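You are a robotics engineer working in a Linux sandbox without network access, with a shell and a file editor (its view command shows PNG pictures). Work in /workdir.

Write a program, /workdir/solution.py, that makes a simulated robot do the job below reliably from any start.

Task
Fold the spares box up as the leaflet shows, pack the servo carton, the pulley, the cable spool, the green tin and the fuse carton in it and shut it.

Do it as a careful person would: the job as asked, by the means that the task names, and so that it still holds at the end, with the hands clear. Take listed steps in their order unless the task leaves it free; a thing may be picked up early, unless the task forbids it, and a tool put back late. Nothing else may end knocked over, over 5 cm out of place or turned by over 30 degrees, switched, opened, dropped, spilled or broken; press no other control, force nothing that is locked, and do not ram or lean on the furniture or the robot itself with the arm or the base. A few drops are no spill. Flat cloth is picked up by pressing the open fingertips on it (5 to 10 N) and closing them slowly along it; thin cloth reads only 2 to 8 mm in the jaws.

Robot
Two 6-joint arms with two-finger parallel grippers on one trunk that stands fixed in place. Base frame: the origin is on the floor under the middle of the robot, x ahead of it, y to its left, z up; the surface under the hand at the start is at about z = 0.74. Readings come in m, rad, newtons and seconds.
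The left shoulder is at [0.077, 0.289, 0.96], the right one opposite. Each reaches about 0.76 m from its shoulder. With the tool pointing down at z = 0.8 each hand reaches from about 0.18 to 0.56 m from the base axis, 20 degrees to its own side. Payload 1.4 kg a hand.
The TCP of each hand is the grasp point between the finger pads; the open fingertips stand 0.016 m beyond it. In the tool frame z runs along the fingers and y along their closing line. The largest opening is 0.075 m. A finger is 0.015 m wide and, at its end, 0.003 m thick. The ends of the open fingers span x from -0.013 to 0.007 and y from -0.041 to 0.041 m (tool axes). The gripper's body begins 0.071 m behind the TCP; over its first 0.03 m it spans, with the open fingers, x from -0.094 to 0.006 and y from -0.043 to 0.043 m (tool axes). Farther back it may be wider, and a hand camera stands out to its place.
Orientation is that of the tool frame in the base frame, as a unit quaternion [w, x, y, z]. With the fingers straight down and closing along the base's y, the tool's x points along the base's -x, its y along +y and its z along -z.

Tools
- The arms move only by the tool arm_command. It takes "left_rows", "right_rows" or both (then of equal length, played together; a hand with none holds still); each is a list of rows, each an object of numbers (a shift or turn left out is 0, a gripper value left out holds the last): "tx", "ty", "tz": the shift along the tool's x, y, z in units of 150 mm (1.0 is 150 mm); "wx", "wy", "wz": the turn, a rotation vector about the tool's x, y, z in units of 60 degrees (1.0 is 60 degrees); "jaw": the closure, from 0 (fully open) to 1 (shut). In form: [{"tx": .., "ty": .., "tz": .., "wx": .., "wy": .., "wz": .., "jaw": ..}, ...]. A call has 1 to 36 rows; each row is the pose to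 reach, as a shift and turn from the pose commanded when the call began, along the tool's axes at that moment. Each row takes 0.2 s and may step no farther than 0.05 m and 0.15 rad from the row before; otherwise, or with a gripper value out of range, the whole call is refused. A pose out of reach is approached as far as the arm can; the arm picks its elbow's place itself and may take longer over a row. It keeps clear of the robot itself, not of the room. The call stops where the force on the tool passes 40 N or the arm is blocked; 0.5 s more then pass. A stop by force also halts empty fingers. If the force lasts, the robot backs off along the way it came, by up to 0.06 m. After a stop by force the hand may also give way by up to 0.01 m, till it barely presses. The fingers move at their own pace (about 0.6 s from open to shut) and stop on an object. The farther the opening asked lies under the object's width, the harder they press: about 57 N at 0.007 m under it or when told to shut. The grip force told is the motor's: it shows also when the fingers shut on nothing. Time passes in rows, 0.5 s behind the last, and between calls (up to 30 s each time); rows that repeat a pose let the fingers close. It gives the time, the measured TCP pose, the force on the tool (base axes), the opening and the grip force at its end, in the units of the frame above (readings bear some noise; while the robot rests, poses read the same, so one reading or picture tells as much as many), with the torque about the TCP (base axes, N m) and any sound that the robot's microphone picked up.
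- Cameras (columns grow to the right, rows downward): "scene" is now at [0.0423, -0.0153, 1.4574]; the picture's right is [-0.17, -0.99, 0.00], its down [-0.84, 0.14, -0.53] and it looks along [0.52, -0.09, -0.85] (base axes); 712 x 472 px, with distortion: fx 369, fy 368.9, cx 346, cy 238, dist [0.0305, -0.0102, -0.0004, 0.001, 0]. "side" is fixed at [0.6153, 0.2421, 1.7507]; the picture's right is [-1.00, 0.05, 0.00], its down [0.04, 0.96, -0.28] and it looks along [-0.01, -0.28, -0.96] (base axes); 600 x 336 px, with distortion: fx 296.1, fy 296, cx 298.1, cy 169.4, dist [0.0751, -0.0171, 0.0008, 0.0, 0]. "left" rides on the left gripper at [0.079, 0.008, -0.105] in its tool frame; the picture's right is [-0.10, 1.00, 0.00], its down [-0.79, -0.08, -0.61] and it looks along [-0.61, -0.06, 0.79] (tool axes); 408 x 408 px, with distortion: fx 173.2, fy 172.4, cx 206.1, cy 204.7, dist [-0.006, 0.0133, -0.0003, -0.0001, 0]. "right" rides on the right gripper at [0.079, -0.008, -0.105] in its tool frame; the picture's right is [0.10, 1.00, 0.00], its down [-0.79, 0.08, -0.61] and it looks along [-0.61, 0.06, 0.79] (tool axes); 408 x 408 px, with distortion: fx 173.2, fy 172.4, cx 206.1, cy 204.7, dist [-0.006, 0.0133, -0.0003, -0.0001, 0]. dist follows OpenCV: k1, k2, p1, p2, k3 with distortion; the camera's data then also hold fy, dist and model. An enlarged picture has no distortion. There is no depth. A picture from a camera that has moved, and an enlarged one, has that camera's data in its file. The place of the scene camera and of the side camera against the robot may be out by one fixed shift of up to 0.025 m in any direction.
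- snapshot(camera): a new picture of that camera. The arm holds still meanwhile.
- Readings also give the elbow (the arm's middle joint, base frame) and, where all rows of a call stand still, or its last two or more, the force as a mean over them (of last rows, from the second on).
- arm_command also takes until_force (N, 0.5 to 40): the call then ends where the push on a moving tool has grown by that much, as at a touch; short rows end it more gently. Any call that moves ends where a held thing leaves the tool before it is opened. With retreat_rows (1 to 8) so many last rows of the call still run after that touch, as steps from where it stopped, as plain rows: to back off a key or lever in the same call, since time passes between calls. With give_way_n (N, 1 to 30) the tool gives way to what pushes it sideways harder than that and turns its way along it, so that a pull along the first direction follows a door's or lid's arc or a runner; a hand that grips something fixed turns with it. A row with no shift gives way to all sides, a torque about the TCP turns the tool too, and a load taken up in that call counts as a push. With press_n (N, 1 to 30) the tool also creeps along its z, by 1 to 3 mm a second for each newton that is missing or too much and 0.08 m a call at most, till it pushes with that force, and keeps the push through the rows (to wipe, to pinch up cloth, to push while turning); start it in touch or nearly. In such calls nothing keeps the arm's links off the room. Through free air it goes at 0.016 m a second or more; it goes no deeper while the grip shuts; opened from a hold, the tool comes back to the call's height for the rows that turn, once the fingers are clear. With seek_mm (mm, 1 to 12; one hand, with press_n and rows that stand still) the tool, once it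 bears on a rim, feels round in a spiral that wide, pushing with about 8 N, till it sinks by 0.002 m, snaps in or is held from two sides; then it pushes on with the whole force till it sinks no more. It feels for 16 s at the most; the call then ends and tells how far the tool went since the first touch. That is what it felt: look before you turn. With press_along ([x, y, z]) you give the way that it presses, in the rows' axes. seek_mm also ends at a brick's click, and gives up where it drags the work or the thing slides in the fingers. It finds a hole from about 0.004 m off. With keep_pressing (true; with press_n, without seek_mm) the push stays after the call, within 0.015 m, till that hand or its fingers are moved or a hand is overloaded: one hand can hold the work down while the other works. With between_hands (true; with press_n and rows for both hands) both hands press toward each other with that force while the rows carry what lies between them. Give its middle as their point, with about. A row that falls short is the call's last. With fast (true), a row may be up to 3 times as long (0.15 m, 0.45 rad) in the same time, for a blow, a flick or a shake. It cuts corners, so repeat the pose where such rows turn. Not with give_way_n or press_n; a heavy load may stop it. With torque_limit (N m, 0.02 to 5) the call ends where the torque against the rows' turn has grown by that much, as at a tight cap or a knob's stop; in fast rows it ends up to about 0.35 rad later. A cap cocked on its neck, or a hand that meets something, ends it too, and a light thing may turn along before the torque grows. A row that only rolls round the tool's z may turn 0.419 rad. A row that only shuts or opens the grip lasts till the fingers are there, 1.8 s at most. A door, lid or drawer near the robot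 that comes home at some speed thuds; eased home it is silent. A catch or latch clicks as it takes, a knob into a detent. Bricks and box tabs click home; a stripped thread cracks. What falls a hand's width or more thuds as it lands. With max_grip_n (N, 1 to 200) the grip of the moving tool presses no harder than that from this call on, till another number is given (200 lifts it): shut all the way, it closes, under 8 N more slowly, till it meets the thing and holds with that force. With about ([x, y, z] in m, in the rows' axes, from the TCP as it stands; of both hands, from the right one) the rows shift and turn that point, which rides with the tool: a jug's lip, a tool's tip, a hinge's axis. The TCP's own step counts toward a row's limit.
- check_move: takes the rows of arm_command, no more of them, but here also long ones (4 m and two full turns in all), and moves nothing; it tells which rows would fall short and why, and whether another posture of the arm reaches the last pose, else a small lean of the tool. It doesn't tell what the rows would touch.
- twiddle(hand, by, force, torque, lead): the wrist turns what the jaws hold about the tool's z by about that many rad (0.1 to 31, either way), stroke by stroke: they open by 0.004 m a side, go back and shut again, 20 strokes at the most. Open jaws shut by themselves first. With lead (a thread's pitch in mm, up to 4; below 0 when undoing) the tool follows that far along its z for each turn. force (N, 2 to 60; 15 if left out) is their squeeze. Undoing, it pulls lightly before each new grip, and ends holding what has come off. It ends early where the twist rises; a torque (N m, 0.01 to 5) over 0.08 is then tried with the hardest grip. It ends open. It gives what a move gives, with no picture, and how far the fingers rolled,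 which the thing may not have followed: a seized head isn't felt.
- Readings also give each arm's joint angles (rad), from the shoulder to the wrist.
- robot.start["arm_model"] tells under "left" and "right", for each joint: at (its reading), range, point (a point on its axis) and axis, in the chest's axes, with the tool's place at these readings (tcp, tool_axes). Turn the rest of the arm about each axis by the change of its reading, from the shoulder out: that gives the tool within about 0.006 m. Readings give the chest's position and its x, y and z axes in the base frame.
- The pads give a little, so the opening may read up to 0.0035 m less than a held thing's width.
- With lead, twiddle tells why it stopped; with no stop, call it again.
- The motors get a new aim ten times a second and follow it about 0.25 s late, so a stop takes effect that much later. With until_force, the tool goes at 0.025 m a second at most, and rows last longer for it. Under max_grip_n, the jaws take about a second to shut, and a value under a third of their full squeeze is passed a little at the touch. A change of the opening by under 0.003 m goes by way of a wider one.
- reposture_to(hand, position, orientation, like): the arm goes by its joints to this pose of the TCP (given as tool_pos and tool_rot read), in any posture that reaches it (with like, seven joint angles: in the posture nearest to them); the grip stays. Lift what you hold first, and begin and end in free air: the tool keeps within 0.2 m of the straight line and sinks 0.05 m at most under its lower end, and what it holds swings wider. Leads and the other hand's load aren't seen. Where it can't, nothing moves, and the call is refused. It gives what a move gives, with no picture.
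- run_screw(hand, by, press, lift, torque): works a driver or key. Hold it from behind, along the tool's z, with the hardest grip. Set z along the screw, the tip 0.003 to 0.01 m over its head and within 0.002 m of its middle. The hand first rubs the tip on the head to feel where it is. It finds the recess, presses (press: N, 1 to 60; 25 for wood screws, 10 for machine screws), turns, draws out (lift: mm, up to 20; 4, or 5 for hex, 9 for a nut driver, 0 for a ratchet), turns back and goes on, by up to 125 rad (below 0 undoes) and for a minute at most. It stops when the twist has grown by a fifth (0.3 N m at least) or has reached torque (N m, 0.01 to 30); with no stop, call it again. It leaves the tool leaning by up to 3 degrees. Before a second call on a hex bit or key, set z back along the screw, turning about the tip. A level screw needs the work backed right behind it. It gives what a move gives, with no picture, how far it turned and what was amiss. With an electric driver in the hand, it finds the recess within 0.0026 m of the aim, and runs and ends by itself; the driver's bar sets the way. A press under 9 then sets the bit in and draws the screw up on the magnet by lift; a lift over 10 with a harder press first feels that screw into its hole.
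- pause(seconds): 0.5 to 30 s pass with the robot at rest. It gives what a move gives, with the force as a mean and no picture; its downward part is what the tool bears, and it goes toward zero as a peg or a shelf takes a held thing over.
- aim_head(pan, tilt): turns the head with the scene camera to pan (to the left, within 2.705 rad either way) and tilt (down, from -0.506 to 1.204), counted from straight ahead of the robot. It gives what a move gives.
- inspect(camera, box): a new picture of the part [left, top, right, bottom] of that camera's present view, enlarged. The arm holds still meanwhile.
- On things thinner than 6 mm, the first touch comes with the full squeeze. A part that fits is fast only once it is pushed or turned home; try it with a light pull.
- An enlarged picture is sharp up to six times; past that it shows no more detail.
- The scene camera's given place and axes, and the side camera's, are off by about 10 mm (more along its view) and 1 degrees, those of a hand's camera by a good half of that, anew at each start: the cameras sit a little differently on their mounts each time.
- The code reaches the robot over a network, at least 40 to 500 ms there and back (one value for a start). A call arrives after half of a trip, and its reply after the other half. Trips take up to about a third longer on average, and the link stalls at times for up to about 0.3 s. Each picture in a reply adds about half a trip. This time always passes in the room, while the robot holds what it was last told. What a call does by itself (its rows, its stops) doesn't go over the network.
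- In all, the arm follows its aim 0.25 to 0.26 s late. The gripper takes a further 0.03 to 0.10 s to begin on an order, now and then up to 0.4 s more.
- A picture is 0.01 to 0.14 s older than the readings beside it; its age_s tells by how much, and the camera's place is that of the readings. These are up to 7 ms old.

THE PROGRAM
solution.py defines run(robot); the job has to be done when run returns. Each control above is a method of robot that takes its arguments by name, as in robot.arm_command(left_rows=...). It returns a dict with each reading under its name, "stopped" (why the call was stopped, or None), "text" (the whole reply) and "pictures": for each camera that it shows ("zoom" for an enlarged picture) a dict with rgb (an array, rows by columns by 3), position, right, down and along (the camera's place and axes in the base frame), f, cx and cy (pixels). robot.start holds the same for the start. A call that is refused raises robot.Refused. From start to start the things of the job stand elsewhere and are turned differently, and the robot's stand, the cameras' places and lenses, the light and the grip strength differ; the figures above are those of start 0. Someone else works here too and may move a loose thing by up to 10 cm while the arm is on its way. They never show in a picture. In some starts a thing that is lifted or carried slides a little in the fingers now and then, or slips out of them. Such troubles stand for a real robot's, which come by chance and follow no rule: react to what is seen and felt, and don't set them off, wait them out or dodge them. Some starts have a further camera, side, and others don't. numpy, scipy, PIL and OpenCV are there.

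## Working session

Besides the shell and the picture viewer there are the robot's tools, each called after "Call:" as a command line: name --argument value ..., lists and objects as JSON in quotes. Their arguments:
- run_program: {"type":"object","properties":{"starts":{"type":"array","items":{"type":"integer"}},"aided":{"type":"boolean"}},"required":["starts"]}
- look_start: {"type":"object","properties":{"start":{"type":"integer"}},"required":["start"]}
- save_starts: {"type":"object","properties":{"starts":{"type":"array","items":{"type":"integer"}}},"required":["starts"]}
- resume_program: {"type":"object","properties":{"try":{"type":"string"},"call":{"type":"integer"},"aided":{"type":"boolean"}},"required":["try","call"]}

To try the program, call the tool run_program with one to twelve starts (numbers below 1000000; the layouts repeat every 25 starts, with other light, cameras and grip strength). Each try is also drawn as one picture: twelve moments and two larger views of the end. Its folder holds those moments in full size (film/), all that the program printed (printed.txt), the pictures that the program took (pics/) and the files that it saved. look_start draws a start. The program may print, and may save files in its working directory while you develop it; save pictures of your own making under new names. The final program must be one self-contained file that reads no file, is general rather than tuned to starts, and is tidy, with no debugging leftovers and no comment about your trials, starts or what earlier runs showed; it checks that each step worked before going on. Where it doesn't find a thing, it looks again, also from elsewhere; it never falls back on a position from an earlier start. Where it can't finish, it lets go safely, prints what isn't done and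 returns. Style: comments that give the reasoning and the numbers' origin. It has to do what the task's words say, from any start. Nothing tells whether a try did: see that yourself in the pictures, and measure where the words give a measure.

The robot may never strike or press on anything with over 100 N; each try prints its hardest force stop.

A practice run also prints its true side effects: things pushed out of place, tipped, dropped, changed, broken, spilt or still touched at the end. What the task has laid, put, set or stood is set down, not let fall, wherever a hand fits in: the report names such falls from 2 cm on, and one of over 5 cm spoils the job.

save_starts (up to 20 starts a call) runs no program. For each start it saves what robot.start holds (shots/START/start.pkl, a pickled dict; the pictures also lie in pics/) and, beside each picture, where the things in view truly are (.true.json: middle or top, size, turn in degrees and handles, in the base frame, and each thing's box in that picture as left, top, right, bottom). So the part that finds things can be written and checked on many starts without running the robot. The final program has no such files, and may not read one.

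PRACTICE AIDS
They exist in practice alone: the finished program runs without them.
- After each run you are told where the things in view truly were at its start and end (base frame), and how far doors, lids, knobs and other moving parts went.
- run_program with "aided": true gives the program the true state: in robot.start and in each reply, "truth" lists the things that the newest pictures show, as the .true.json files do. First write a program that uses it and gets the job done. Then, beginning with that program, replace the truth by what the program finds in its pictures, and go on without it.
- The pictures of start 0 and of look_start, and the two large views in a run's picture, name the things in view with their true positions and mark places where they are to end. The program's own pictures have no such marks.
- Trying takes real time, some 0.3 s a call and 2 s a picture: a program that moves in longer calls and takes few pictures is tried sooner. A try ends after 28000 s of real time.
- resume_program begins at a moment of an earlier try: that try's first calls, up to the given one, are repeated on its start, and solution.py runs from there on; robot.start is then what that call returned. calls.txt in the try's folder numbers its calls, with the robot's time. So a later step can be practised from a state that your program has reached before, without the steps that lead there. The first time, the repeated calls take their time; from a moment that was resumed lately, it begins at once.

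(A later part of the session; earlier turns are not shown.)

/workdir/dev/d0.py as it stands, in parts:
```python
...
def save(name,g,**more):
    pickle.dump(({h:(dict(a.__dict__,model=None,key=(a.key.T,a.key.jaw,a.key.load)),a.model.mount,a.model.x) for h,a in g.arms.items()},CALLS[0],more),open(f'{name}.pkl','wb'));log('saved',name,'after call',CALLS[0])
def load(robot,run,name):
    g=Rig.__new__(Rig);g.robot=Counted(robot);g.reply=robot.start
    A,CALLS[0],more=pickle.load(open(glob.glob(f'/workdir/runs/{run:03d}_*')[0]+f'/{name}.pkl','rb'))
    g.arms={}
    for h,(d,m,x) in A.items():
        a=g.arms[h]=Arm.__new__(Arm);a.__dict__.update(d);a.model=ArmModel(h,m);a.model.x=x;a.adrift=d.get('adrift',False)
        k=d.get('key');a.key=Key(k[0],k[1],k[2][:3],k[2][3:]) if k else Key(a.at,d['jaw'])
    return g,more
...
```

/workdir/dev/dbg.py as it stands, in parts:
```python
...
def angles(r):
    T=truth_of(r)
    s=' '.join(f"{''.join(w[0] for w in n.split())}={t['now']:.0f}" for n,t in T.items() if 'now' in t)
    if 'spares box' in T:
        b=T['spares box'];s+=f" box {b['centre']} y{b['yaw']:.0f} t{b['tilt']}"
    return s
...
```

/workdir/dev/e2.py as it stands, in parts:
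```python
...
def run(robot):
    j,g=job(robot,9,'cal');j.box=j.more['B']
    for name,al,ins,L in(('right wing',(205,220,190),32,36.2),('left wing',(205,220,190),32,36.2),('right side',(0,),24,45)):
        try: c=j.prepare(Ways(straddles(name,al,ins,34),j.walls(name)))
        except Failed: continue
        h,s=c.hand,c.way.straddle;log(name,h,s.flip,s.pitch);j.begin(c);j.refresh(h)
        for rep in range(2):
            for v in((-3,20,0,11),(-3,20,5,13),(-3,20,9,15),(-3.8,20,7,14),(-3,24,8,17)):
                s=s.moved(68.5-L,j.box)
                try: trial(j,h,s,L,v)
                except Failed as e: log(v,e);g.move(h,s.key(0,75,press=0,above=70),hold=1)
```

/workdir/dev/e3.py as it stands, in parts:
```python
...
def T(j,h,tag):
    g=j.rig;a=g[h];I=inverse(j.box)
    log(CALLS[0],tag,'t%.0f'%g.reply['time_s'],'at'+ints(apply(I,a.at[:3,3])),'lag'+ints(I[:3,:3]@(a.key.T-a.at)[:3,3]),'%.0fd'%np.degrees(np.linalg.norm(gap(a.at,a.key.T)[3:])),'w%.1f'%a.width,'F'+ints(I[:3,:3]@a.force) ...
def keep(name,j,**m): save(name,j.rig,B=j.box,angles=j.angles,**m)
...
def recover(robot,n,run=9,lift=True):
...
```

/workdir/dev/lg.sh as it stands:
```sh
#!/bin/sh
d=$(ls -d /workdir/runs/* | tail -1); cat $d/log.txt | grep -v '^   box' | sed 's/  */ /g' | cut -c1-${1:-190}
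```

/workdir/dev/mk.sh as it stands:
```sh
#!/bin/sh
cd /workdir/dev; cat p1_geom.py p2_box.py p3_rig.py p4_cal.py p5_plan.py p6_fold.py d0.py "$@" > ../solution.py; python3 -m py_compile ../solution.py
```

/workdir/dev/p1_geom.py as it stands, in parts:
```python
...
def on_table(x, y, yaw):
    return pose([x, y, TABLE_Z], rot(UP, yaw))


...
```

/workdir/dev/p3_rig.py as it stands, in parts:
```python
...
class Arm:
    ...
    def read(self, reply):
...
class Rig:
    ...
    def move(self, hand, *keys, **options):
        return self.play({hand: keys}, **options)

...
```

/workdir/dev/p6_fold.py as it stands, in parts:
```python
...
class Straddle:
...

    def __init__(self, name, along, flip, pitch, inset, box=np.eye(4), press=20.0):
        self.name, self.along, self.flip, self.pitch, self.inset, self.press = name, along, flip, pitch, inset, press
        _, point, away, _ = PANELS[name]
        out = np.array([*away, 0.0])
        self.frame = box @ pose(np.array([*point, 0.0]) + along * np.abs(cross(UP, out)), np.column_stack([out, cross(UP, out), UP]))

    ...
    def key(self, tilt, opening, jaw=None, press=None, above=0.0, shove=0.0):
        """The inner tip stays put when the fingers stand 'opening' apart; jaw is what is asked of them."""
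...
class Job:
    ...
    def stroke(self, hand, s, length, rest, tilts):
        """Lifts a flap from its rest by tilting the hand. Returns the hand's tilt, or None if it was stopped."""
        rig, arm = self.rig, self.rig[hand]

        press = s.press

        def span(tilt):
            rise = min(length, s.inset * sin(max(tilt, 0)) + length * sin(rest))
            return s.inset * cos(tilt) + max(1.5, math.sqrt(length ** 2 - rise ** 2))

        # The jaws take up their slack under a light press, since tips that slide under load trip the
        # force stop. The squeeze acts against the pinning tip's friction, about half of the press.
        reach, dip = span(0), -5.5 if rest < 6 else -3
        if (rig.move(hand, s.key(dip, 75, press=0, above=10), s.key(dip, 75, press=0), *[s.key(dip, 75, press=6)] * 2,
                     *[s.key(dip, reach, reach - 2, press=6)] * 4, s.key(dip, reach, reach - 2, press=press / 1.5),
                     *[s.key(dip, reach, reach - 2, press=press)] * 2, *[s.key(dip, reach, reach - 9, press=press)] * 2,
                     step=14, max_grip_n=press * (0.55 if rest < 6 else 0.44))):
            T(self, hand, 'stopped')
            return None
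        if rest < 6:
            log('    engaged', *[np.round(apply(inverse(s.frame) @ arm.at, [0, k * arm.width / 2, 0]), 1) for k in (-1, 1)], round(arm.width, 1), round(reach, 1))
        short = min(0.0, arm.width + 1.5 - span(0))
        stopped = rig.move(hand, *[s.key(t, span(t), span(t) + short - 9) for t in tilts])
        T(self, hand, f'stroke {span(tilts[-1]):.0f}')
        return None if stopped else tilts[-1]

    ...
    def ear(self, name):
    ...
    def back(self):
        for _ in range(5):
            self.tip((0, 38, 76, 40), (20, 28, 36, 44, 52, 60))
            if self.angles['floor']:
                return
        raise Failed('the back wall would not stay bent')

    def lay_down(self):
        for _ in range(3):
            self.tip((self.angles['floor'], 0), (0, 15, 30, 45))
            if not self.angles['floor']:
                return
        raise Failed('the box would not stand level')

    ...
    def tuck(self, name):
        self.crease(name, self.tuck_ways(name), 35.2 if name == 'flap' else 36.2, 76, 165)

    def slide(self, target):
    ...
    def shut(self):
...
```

Call:
resume_program --try "009_start16" --call 39 --aided false

```text
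start 16: the program ran to its end; ended at 107 s after 13 calls; force stops 0; side effects: none; picture: runs/049_start16/film.png
truly, at the start (base frame, m): spares box middle [0.343, 0.111, 0.741], turned -84.0 degrees; servo carton middle [0.406, 0.399, 0.757], turned 139.0 degrees; spares box inside top [0.345, 0.112, 0.743], turned -84.0 degrees; pulley middle [0.334, 0.469, 0.756], turned 139.0 degrees; cable spool middle [0.473, 0.474, 0.756], turned 139.0 degrees; green tin middle [0.412, 0.559, 0.756], turned 139.0 degrees; fuse carton middle [0.526, 0.551, 0.755], turned 139.0 degrees; spares box right front ear middle [0.257, -0.033, 0.741], turned to -0.0 degrees (shut 90.0, open 0.0); spares box front wall middle [0.244, 0.1, 0.741], turned to -0.0 degrees (shut 90.0, open 0.0); spares box wall top middle [0.219, 0.098, 0.741], turned to -0.0 degrees (shut 90.0, open 0.0); spares box inner wall middle [0.193, 0.095, 0.741], turned to -0.0 degrees (shut 90.0, open 0.0); spares box right side middle [0.358, -0.022, 0.741], turned to 0.0 degrees (shut 90.0, open 0.0); spares tray middle [0.432, 0.503, 0.746], turned 139.0 degrees; spares box left side middle [0.328, 0.245, 0.741], turned to 0.0 degrees (shut 90.0, open 0.0); spares box right back ear middle [0.456, -0.011, 0.741], turned to 0.0 degrees (shut 90.0, open 0.0); spares box back wall middle [0.442, 0.122, 0.741], turned to -0.0 degrees (shut 90.0, open 0.0)
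truly, at the end (base frame, m): spares box middle [0.342, 0.113, 0.742], turned -83.0 degrees; servo carton middle [0.406, 0.399, 0.757], turned 139.0 degrees; spares box inside top [0.344, 0.113, 0.743], turned -83.0 degrees; pulley middle [0.334, 0.469, 0.756], turned 139.0 degrees; cable spool middle [0.473, 0.474, 0.756], turned 139.0 degrees; green tin middle [0.412, 0.559, 0.756], turned 139.0 degrees; fuse carton middle [0.526, 0.551, 0.755], turned 139.0 degrees; spares box right lid wing middle [0.552, 0.013, 0.742], turned to 0.4 degrees (shut 90.0, open 0.0); spares box right back ear middle [0.456, -0.009, 0.742], turned to 0.0 degrees (shut 90.0, open 0.0); spares box lid middle [0.534, 0.135, 0.741], turned to 0.1 degrees (shut 90.0, open 0.0); spares box lid flap middle [0.623, 0.146, 0.742], turned to 0.2 degrees (shut 90.0, open 0.0); spares box back wall middle [0.441, 0.124, 0.742], turned to -0.1 degrees (shut 90.0, open 0.0); spares box right side middle [0.358, -0.021, 0.742], turned to 0.1 degrees (shut 90.0, open 0.0); spares box left lid wing middle [0.523, 0.259, 0.742], turned to 0.2 degrees (shut 90.0, open 0.0); spares box left back ear middle [0.425, 0.257, 0.742], turned to 0.0 degrees (shut 90.0, open 0.0); box leaflet middle [0.839, 0.131, 0.873], turned -91.0 degrees
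truly, parts that move: spares box right front ear turns from 90 (shut) to 0 (open) degrees: -0 at the start, -0 to -0 on the way, -0 at the end; spares box front wall turns from 90 (shut) to 0 (open) degrees: -0 at the start, -0 to -0 on the way, -0 at the end; spares box wall top turns from 90 (shut) to 0 (open) degrees: -0 at the start, -0 to -0 on the way, -0 at the end; spares box inner wall turns from 90 (shut) to 0 (open) degrees: -0 at the start, -0 to -0 on the way, -0 at the end; spares box right side turns from 90 (shut) to 0 (open) degrees: 0 at the start, 0 to 0.1 on the way, 0.1 at the end; spares box left side turns from 90 (shut) to 0 (open) degrees: 0 at the start, 0 to 0 on the way, 0 at the end; spares box right back ear turns from 90 (shut) to 0 (open) degrees: 0 at the start, 0 to 0 on the way, 0 at the end; spares box back wall turns from 90 (shut) to 0 (open) degrees: -0 at the start, -0.1 to -0 on the way, -0.1 at the end
```

```bash
cd /workdir/dev; ./lg.sh 150 | grep -v ' fit'
```

```text
choice left 6.6 10.0 None
right wing left -1 20
(-3, 20, 0, 11) bad -30 38 w67.4 | -30 25 w55.3 moved (-0 2) 
(-3, 20, 5, 13) bad -36 30 w65.8 | -38 17 w54.7 moved (-1 2) 
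(-3, 20, 9, 15) the left arm cannot reach [545. 22. 763.]
annot reach [545. 22. 763.]

During handling of the above exception, another exception occurred:

Traceback (most recent call last):
 File "solution.py", line 1658, in run
 try: f(robot)
 File "solution.py", line 1686, in run
 except Failed as e: log(v,e);g.move(h,s.key(0,75,press=0,above=70),hold=1)
 File "solution.py", line 651, in move
 return self.play({hand: keys}, **options)
 File "solution.py", line 619, in play
 ends = {h: (rows[h][-1][0], self[h].order(key)) for h, key in goals.items()}
 File "solution.py", line 577, in order
 raise Failed(f'the {self.hand} arm cannot reach {np.round(key.T[:3, 3])}')
<run_path>.Failed: the left arm cannot reach [545. 22. 815.]
```

```bash
cd /workdir/dev; sed -i "s/(('right wing',(205,220,190),32,36.2),('left wing',(205,220,190),32,36.2),('right side',(0,),24,45))/(('left wing',(205,220,190),32,36.2),('right side',(0,),24,45))/" e2.py; ./mk.sh e3.py e2.py
```

```text
(no output)
```

Call:
resume_program --try "009_start16" --call 39 --aided false

```text
start 16: the program ran to its end; ended at 319 s after 106 calls; force stops 0; side effects: none; picture: runs/050_start16/film.png
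truly, at the start (base frame, m): spares box middle [0.343, 0.111, 0.741], turned -84.0 degrees; servo carton middle [0.406, 0.399, 0.757], turned 139.0 degrees; spares box inside top [0.345, 0.112, 0.743], turned -84.0 degrees; pulley middle [0.334, 0.469, 0.756], turned 139.0 degrees; cable spool middle [0.473, 0.474, 0.756], turned 139.0 degrees; green tin middle [0.412, 0.559, 0.756], turned 139.0 degrees; fuse carton middle [0.526, 0.551, 0.755], turned 139.0 degrees; spares box right front ear middle [0.257, -0.033, 0.741], turned to -0.0 degrees (shut 90.0, open 0.0); spares box front wall middle [0.244, 0.1, 0.741], turned to -0.0 degrees (shut 90.0, open 0.0); spares box wall top middle [0.219, 0.098, 0.741], turned to -0.0 degrees (shut 90.0, open 0.0); spares box inner wall middle [0.193, 0.095, 0.741], turned to -0.0 degrees (shut 90.0, open 0.0); spares box right side middle [0.358, -0.022, 0.741], turned to 0.0 degrees (shut 90.0, open 0.0); spares tray middle [0.432, 0.503, 0.746], turned 139.0 degrees; spares box left side middle [0.328, 0.245, 0.741], turned to 0.0 degrees (shut 90.0, open 0.0); spares box right back ear middle [0.456, -0.011, 0.741], turned to 0.0 degrees (shut 90.0, open 0.0); spares box back wall middle [0.442, 0.122, 0.741], turned to -0.0 degrees (shut 90.0, open 0.0)
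truly, at the end (base frame, m): spares box middle [0.384, 0.057, 0.742], turned -80.0 degrees; servo carton middle [0.406, 0.399, 0.757], turned 139.0 degrees; spares box inside top [0.386, 0.057, 0.743], turned -80.0 degrees; pulley middle [0.334, 0.469, 0.756], turned 139.0 degrees; cable spool middle [0.473, 0.474, 0.756], turned 139.0 degrees; green tin middle [0.412, 0.559, 0.756], turned 139.0 degrees; fuse carton middle [0.526, 0.551, 0.755], turned 139.0 degrees; spares box right side middle [0.406, -0.076, 0.741], turned to -0.0 degrees (shut 90.0, open 0.0); spares box right back ear middle [0.504, -0.059, 0.742], turned to 0.8 degrees (shut 90.0, open 0.0); spares box right front ear middle [0.306, -0.092, 0.742], turned to 0.6 degrees (shut 90.0, open 0.0); spares box right lid wing middle [0.598, -0.033, 0.742], turned to 0.7 degrees (shut 90.0, open 0.0); spares box back wall middle [0.482, 0.073, 0.742], turned to 0.0 degrees (shut 90.0, open 0.0); spares box front wall middle [0.286, 0.04, 0.742], turned to 0.1 degrees (shut 90.0, open 0.0); spares box wall top middle [0.261, 0.036, 0.742], turned to 0.0 degrees (shut 90.0, open 0.0); spares box left front ear middle [0.262, 0.172, 0.742], turned to 0.2 degrees (shut 90.0, open 0.0); spares box inner wall middle [0.236, 0.032, 0.742], turned to -0.0 degrees (shut 90.0, open 0.0)
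truly, parts that move: spares box right front ear turns from 90 (shut) to 0 (open) degrees: -0 at the start, -0 to 0.6 on the way, 0.6 at the end; spares box front wall turns from 90 (shut) to 0 (open) degrees: -0 at the start, -0 to 0.2 on the way, 0.1 at the end; spares box wall top turns from 90 (shut) to 0 (open) degrees: -0 at the start, -0 to -0 on the way, 0 at the end; spares box inner wall turns from 90 (shut) to 0 (open) degrees: -0 at the start, -0 to -0 on the way, -0 at the end; spares box right side turns from 90 (shut) to 0 (open) degrees: 0 at the start, -0.1 to 0.3 on the way, -0 at the end; spares box left side turns from 90 (shut) to 0 (open) degrees: 0 at the start, 0 to 0.2 on the way, 0.1 at the end; spares box right back ear turns from 90 (shut) to 0 (open) degrees: 0 at the start, 0 to 0.8 on the way, 0.8 at the end; spares box back wall turns from 90 (shut) to 0 (open) degrees: -0 at the start, -0.1 to 0.1 on the way, 0 at the end
```

```bash
cd /workdir/dev; ./lg.sh 150 | grep -v ' fit'
```

```text
choice left 9.3 6.0 None
left wing left 1 -10
(-3, 20, 0, 11) bad -21 42 w62.1 | -22 33 w55.0 moved (2 0) 
(-3, 20, 5, 13) OK -21 38 w58.7 | -23 35 w57.8 moved (3 0) 
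(-3, 20, 9, 15) bad -22 35 w56.8 | -47 7 w54.6 moved (-23 -0) 
(-3.8, 20, 7, 14) bad -18 37 w55.4 | -29 24 w53.6 moved (-9 1) 
(-3, 24, 8, 17) OK -22 37 w59.1 | -34 24 w58.4 moved (-8 1) 
(-3, 20, 0, 11) bad -17 42 w59.9 | -19 37 w56.2 moved (3 0) 
(-3, 20, 5, 13) OK -22 37 w58.5 | -23 35 w58.1 moved (2 1) 
(-3, 20, 9, 15) bad -22 35 w56.3 | -48 7 w55.1 moved (-26 1) 
(-3.8, 20, 7, 14) bad -18 37 w55.5 | -29 24 w53.5 moved (-9 1) 
(-3, 24, 8, 17) OK -21 36 w57.3 | -32 25 w57.2 moved (-8 1) 
choice right 22.1 0.0 None
right side right -1 0
(-3, 20, 0, 11) bad 27 83 w56.2 | 25 78 w54.1 moved (3 -0) 
(-3, 20, 5, 13) bad 24 79 w56.0 | 23 75 w53.6 moved (9 -0) 
(-3, 20, 9, 15) bad 20 77 w57.1 | -4 49 w54.5 moved (-20 13) 
(-3.8, 20, 7, 14) bad 26 81 w55.9 | 16 69 w53.5 moved (-4 5) 
(-3, 24, 8, 17) bad 23 79 w56.5 | 22 75 w53.7 moved (4 0) 
(-3, 20, 0, 11) bad 30 84 w55.0 | 27 80 w53.7 moved (3 0) 
(-3, 20, 5, 13) bad 24 80 w56.6 | 23 77 w54.5 moved (5 1) 
(-3, 20, 9, 15) bad 24 79 w56.4 | -1 53 w54.6 moved (-21 14) 
(-3.8, 20, 7, 14) bad 28 83 w55.4 | 19 71 w53.3 moved (-5 5) 
(-3, 24, 8, 17) bad 25 80 w55.3 | 24 76 w53.3 moved (4 0) 
```

```bash
cd /workdir/dev
python3 - <<'EOF'
s=open('p6_fold.py').read()
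old=s[s.index("        reach, dip = span(0)"):s.index("        T(self, hand, f'stroke")]
new='''        reach, shove = span(0), press / 4 if rest < 15 else 0
        if (rig.move(hand, s.key(-3, 75, press=0, above=8), s.key(-3, 75, press=0, above=3), s.key(-3, 75, press=0),
                     *[s.key(-3, 75, press=6)] * 2, *[s.key(-3, reach, reach - 2, press=6)] * 4, s.key(-3, reach, reach - 2, press=press / 1.5),
                     *[s.key(-3, reach, reach - 2, shove=shove)] * 2, *[s.key(-3, reach, reach - 9, shove=shove)] * 2,
                     step=14, max_grip_n=0.46 * press + shove / 2)):
            T(self, hand, 'stopped')
            return None
        short = min(0.0, arm.width + 1.5 - span(0))
        stopped = rig.move(hand, *[s.key(t, span(t), span(t) + short - 9, shove=shove) for t in tilts])
'''
s=s.replace(old,new).replace("press=20.0):","press=21.0):")
open('p6_fold.py','w').write(s)
EOF
cat > e2.py <<'EOF'
@guarded
def run(robot):
    j,g=recover(robot,360)
    j.angles.update({'front': 90, 'top': 90, 'inner': 90, 'left side': 90, 'right side': 90, 'left front ear': 90, 'right front ear': 90,'left back ear':78,'right back ear':78})
    for n in ('left back ear','right back ear'): j.ear(n)
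    j.slide(on_table(380,40,-130))
    j.back()
    j.slide(on_table(262,-35,-135))
    for n in ('left wing','right wing','flap'): j.tuck(n)
    j.lay_down()
    keep('laid',j)
    j.shut()
EOF
./mk.sh e3.py e2.py
```

```text
(no output)
```

Call:
resume_program --try "041_start16" --call 360 --aided true

```text
start 16: the program ran to its end; ended at 1169 s after 143 calls; force stops 0; side effects: wash dish1 was pushed out of place; spares box front is still touched; picture: runs/051_start16/film.png
truly, at the start (base frame, m): spares box middle [0.343, 0.111, 0.741], turned -84.0 degrees; servo carton middle [0.406, 0.399, 0.757], turned 139.0 degrees; spares box inside top [0.345, 0.112, 0.743], turned -84.0 degrees; pulley middle [0.334, 0.469, 0.756], turned 139.0 degrees; cable spool middle [0.473, 0.474, 0.756], turned 139.0 degrees; green tin middle [0.412, 0.559, 0.756], turned 139.0 degrees; fuse carton middle [0.526, 0.551, 0.755], turned 139.0 degrees; spares box right front ear middle [0.257, -0.033, 0.741], turned to -0.0 degrees (shut 90.0, open 0.0); spares box front wall middle [0.244, 0.1, 0.741], turned to -0.0 degrees (shut 90.0, open 0.0); spares box wall top middle [0.219, 0.098, 0.741], turned to -0.0 degrees (shut 90.0, open 0.0); spares box inner wall middle [0.193, 0.095, 0.741], turned to -0.0 degrees (shut 90.0, open 0.0); spares box right side middle [0.358, -0.022, 0.741], turned to 0.0 degrees (shut 90.0, open 0.0); spares tray middle [0.432, 0.503, 0.746], turned 139.0 degrees; spares box left side middle [0.328, 0.245, 0.741], turned to 0.0 degrees (shut 90.0, open 0.0); spares box right back ear middle [0.456, -0.011, 0.741], turned to 0.0 degrees (shut 90.0, open 0.0); spares box back wall middle [0.442, 0.122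, 0.741], turned to -0.0 degrees (shut 90.0, open 0.0)
truly, at the end (base frame, m): spares box middle [0.288, -0.063, 0.785], turned -152.0 degrees; servo carton middle [0.406, 0.399, 0.757], turned 139.0 degrees; spares box inside top [0.289, -0.065, 0.785], turned -152.0 degrees; pulley middle [0.334, 0.469, 0.756], turned 139.0 degrees; cable spool middle [0.473, 0.474, 0.756], turned 139.0 degrees; green tin middle [0.412, 0.559, 0.756], turned 139.0 degrees; fuse carton middle [0.526, 0.551, 0.755], turned 139.0 degrees; spares box left lid wing middle [0.483, -0.166, 0.745], turned to 11.1 degrees (shut 90.0, open 0.0); spares box lid middle [0.373, -0.221, 0.742], turned to -0.0 degrees (shut 90.0, open 0.0); spares box left back ear middle [0.398, -0.085, 0.763], turned to 95.0 degrees (shut 90.0, open 0.0); spares box lid flap middle [0.415, -0.3, 0.742], turned to 0.6 degrees (shut 90.0, open 0.0); spares box back wall middle [0.329, -0.138, 0.742], turned to 34.8 degrees (shut 90.0, open 0.0); spares box left side middle [0.393, -0.022, 0.804], turned to 90.3 degrees (shut 90.0, open 0.0); spares box right back ear middle [0.245, -0.165, 0.764], turned to 97.1 degrees (shut 90.0, open 0.0); yellow duster middle [0.544, -0.397, 0.756]; wash dish middle [0.55, -0.398, 0.753], turned -76.0 degrees
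truly, parts that move: spares box right front ear turns from 90 (shut) to 0 (open) degrees: -0 at the start, -0 to 89.6 on the way, 89.6 at the end; spares box front wall turns from 90 (shut) to 0 (open) degrees: -0 at the start, -0 to 89.3 on the way, 89.3 at the end; spares box wall top turns from 90 (shut) to 0 (open) degrees: -0 at the start, -0 to 89.1 on the way, 88.7 at the end; spares box inner wall turns from 90 (shut) to 0 (open) degrees: -0 at the start, -0 to 90.1 on the way, 90.1 at the end; spares box right side turns from 90 (shut) to 0 (open) degrees: 0 at the start, 0 to 90.1 on the way, 90 at the end; spares box left side turns from 90 (shut) to 0 (open) degrees: 0 at the start, 0 to 90.6 on the way, 90.3 at the end; spares box right back ear turns from 90 (shut) to 0 (open) degrees: 0 at the start, 0 to 168.9 on the way, 97.1 at the end; spares box back wall turns from 90 (shut) to 0 (open) degrees: -0 at the start, -0.1 to 76.6 on the way, 34.8 at the end
```

```bash
cd /workdir/dev; ./lg.sh 220 | grep -v ' fit' | tail -n +15
```

```text
402 tipped 38 t957 at(111 51 46) lag(0 1 -1) 0d w2.4 F(0 -1 4) bw=33 l=5 box (404 25 792 -129 37) 
404 tipped 76 t960 at(113 79 51) lag(-1 4 -0) 1d w2.4 F(1 -3 4) bw=76 l=0 box (439 -3 816 -130 77) 
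406 tipped 40 t975 at(112 51 44) lag(-0 2 1) 2d w2.4 F(-1 0 4) bw=42 box (409 22 792 -130 41) 
408 left t978 at(112 54 111) lag(-3 0 5) 1d w30.1 F(-1 0 -2) bw=36 box (406 24 786 -130 35) 
choice left 22.0 3.0 None
417 slid t997 at(-111 16 126) lag(2 3 5) 1d w30.1 F(0 0 -0) rfe=90 box (286 -48 786 -134 35) 
choice right 22.6 0.0 None
left wing 205 1 0
 rest 0 
423 stroke 66 t1016 at(-100 206 9) lag(-6 -1 5) 2d w62.8 F(-6 -0 20) llw=37 
 rest 12 llw=13
429 stroke 56 t1033 at(-109 209 23) lag(0 0 0) 0d w46.0 F(-0 -0 -0) llw=33 box (285 -47 784 -135 34) stopped in row 6 (right hand): the arm was blocked (hand on something 
 rest 33 
435 stroke 34 t1045 at(-97 205 17) lag(0 0 0) 0d w18.8 F(0 -0 -1) llw=12 box (285 -48 785 -137 35) stopped in row 6 (right hand): the arm was blocked (hand on something 
 rest 20 llw=18 box (286 -51 785 -138 34)
441 stroke 51 t1057 at(-96 202 12) lag(1 3 5) 0d w34.8 F(-6 -0 11) llw=11 
 rest 12 
447 stroke 56 t1067 at(-92 203 10) lag(-6 2 8) 2d w37.5 F(-6 -1 14) 
 rest 11 box (286 -53 785 -140 35)
453 stroke 56 t1077 at(-104 205 19) lag(0 0 0) 0d w39.1 F(-0 0 -0) stopped in row 6 (right hand): the arm was blocked (hand on something 
 rest 18 llw=17 box (287 -55 785 -141 34)
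459 stroke 52 t1088 at(-94 203 12) lag(-1 2 5) 1d w35.9 F(-4 -2 13) llw=11 
 rest 11 
465 stroke 56 t1100 at(-108 206 21) lag(0 0 0) 0d w40.3 F(-1 1 -0) stopped in row 6 (right hand): the arm was blocked (hand on something 
 rest 17 llw=16 box (288 -58 786 -144 36)
471 stroke 53 t1111 at(-96 203 12) lag(-1 2 6) 1d w35.2 F(-4 -1 12) llw=11 
 rest 10 
477 stroke 56 t1122 at(-91 202 11) lag(-8 3 8) 2d w40.0 F(-5 -1 14) 
 rest 10 box (288 -60 786 -146 36)
483 stroke 57 t1133 at(-105 206 20) lag(0 0 0) 0d w39.8 F(-1 0 0) stopped in row 6 (right hand): the arm was blocked (hand on something 
 rest 19 llw=18
489 stroke 51 t1144 at(-95 203 12) lag(0 2 5) 1d w34.0 F(-5 -1 10) llw=11 box (288 -60 786 -148 35) 
 rest 11 box (288 -62 786 -149 35)
495 stroke 56 t1156 at(-103 204 19) lag(0 0 0) 0d w40.2 F(-1 1 -0) stopped in row 6 (right hand): the arm was blocked (hand on something 
 rest 17 llw=16
501 stroke 53 t1166 at(-97 205 12) lag(1 0 6) 1d w34.8 F(-5 -1 10) llw=11 box (289 -62 785 -151 35) 
Traceback (most recent call last):
 File "solution.py", line 1656, in run
 try: f(robot)
 File "solution.py", line 1668, in run
 for n in ('left wing','right wing','flap'): j.tuck(n)
 File "solution.py", line 1503, in tuck
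 self.crease(name, self.tuck_ways(name), 35.2 if name == 'flap' else 36.2, 76, 165)
 File "solution.py", line 1350, in crease
 raise Failed(f'the {name} would not fold')
<run_path>.Failed: the left wing would not fold
```

```bash
cd /workdir; grep -m1 'stopped in row 6' runs/051*/log.txt; grep -A3 -m2 '!!' runs/051*/log.txt | cut -c1-250; ls runs/051*/film; python3 - <<'EOF'
from PIL import Image
import glob
F=sorted(glob.glob('/workdir/runs/051*/film/*'))
im=Image.open('/workdir/runs/051_start16/film.png');im.crop((0,400,1280,1000)).save('/workdir/dev/a.png')
EOF
```

```text
429 stroke 56 t1033 at(-109 209 23) lag(0 0 0) 0d w46.0 F(-0 -0 -0) llw=33 box (285 -47 784 -135 34) stopped in row 6 (right hand): the arm was blocked (hand on something 
00_843s.png
01_845s.png
02_845s.png
03_895s.png
04_942s.png
05_994s.png
06_994s.png
07_1048s.png
08_1105s.png
09_1164s.png
10_1164s.png
11_1169s.png
```

View /workdir/dev/a.png

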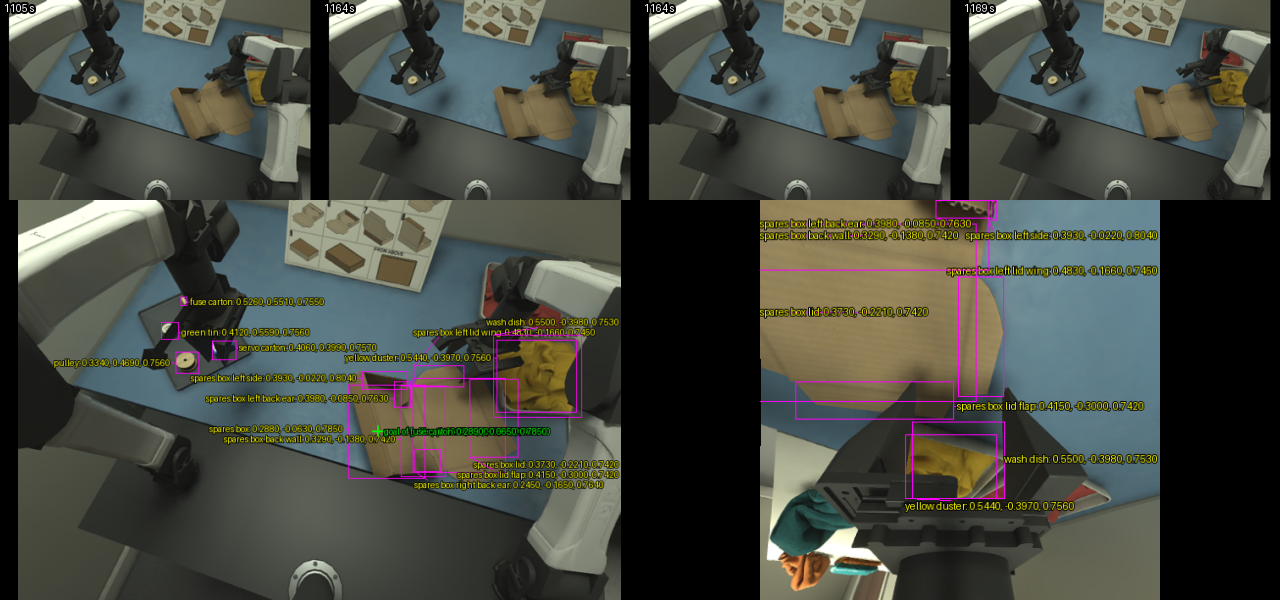

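```bash
cd /workdir/dev; cat t6.py; python3 - <<'EOF'
import json,glob,collections
names=collections.Counter();S={}
for s in range(25):
    T={}
    for f in glob.glob(f'/workdir/shots/{s}/**/*.true.json',recursive=True):
        d=json.load(open(f));d=d if isinstance(d,list) else d.get('things',d)
        for t in d: T[t['name']]=t
    for n,t in T.items():
        if not n.startswith('spares box '): names[n]+=1;S[n]=t.get('size')
for n in names: print(n,names[n],S[n])
EOF
ls /workdir/shots/3 /workdir/shots/3/pics; ls /workdir/runs | grep -v start16
```

```text
for f in('p1_geom','p2_box'):exec(open('/workdir/dev/'+f+'.py').read())
import pickle,json,glob,sys
ims=[]
for s in map(int,sys.argv[1:]):
    d=pickle.load(open(f'/workdir/shots/{s}/start.pkl','rb'))
    S=3.;X,Y=np.meshgrid(1050-np.arange(360)*S,600-np.arange(400)*S,indexing='ij');Pn=np.stack([X,Y,X*0+740],-1);out=np.zeros((360,400,3),'u1')
    for c in('side','scene'):
        if c not in d['pictures']:continue
        p=Picture(d['pictures'][c]);uv=p.pixels(apply(inverse(p.told),Pn)).astype('f4')
        im=cv2.remap(p.rgb,uv[...,0],uv[...,1],cv2.INTER_LINEAR);f=im.astype(int)
        good=(np.abs(f[...,0]-f[...,2])>.12*(f[...,0]+f[...,2]))|(out.sum(2)==0);out[good]=im[good]
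    px=lambda x,y:(int((600-y)/S),int((1050-x)/S))
    for v in range(0,1001,200):cv2.line(out,px(v,600),px(v,-600),(255,255,255),1) if v in(0,) else cv2.line(out,px(v,10),px(v,-10),(255,255,255),1)
    for h in SIDE:cv2.circle(out,px(*shoulder(h)[:2]),4,(255,0,0),-1)
    cv2.circle(out,px(350,0),3,(0,255,0),-1)
    cv2.putText(out,str(s),(5,20),0,.7,(255,255,0),2);ims.append(out)
while len(ims)%4:ims.append(ims[0]*0)
cv2.imwrite('/workdir/dev/a.png',np.vstack([np.hstack(ims[i:i+4]) for i in range(0,len(ims),4)])[...,::-1])
spares box 25 [0.223, 0.153, 0.003]
servo carton 25 [0.056, 0.042, 0.026]
pulley 25 [0.048, 0.048, 0.024]
cable spool 25 [0.042, 0.042, 0.024]
green tin 25 [0.039, 0.039, 0.025]
fuse carton 25 [0.046, 0.032, 0.022]
spares tray 7 [0.22, 0.3, 0.012]
/workdir/shots/3:
pics
start.pkl

/workdir/shots/3/pics:
000_left.json
000_left.png
000_left.true.json
000_right.json
000_right.png
000_right.true.json
000_scene.json
000_scene.png
000_scene.true.json
000_side.json
000_side.png
000_side.true.json
003_start9
004_start18
005_start18
006_start17
007_start14
007_start17
007_start7
008_start17
008_start7
030_start21
030_start5
```

```bash
cd /workdir; cat runs/030_start5/log.txt | head; ls runs/030_start5 runs/030_start5/pics; cat dev/e1.py | head -40; python3 - <<'EOF'
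import pickle,numpy as np,cv2
rows=[]
for s in (16,21,5):
    V=pickle.load(open(f'/workdir/runs/030_start{s}/views.pkl','rb'))
    print(type(V),len(V),type(V[0]) if isinstance(V,list) else V.keys())
EOF
```

```text
runs/030_start5:
calls.txt
film
film.png
pics
printed.txt
solution.py
views.pkl

runs/030_start5/pics:
000_left.json
000_left.png
000_right.json
000_right.png
000_scene.json
000_scene.png
000_side.json
000_side.png
003_scene.json
003_scene.png
005_scene.json
005_scene.png
def run(robot):
    g=Rig(Counted(robot));B=true_box(robot.start)
    g.swing({h:parked(h) for h in SIDE})
    g.take(g.robot.aim_head(pan=math.atan2(B[1,3],B[0,3]),tilt=1.15))
    B=calibrate(g,B)
    g.pause()
    save('cal',g,B=B)
    # touch tests
    for h in SIDE:
        for p in ([0,0],[80*SIDE[h],-40]):
            g.swing({h:P(B,[*p,25],-UP,[0,1,0])},{h:0});say('over',g,B,h);g.settle(h);say('settled',g,B,h)
            g.move(h,P(B,[*p,-12],-UP,[0,1,0]),until_force=3);say('touch',g,B,h)
            g.move(h,P(B,[*p,60],-UP,[0,1,0]))
        g.swing({h:parked(h)})
<class 'dict'> 3 dict_keys(['start', 0, 1])
<class 'dict'> 3 dict_keys(['start', 0, 1])
<class 'dict'> 3 dict_keys(['start', 0, 1])cat: runs/030_start5/log.txt: No such file or directory
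```

```bash
cd /workdir/dev; python3 t6.py 0 1 2 3 5 7 9 10 12 18 21 24
```

```text
(no output)
```

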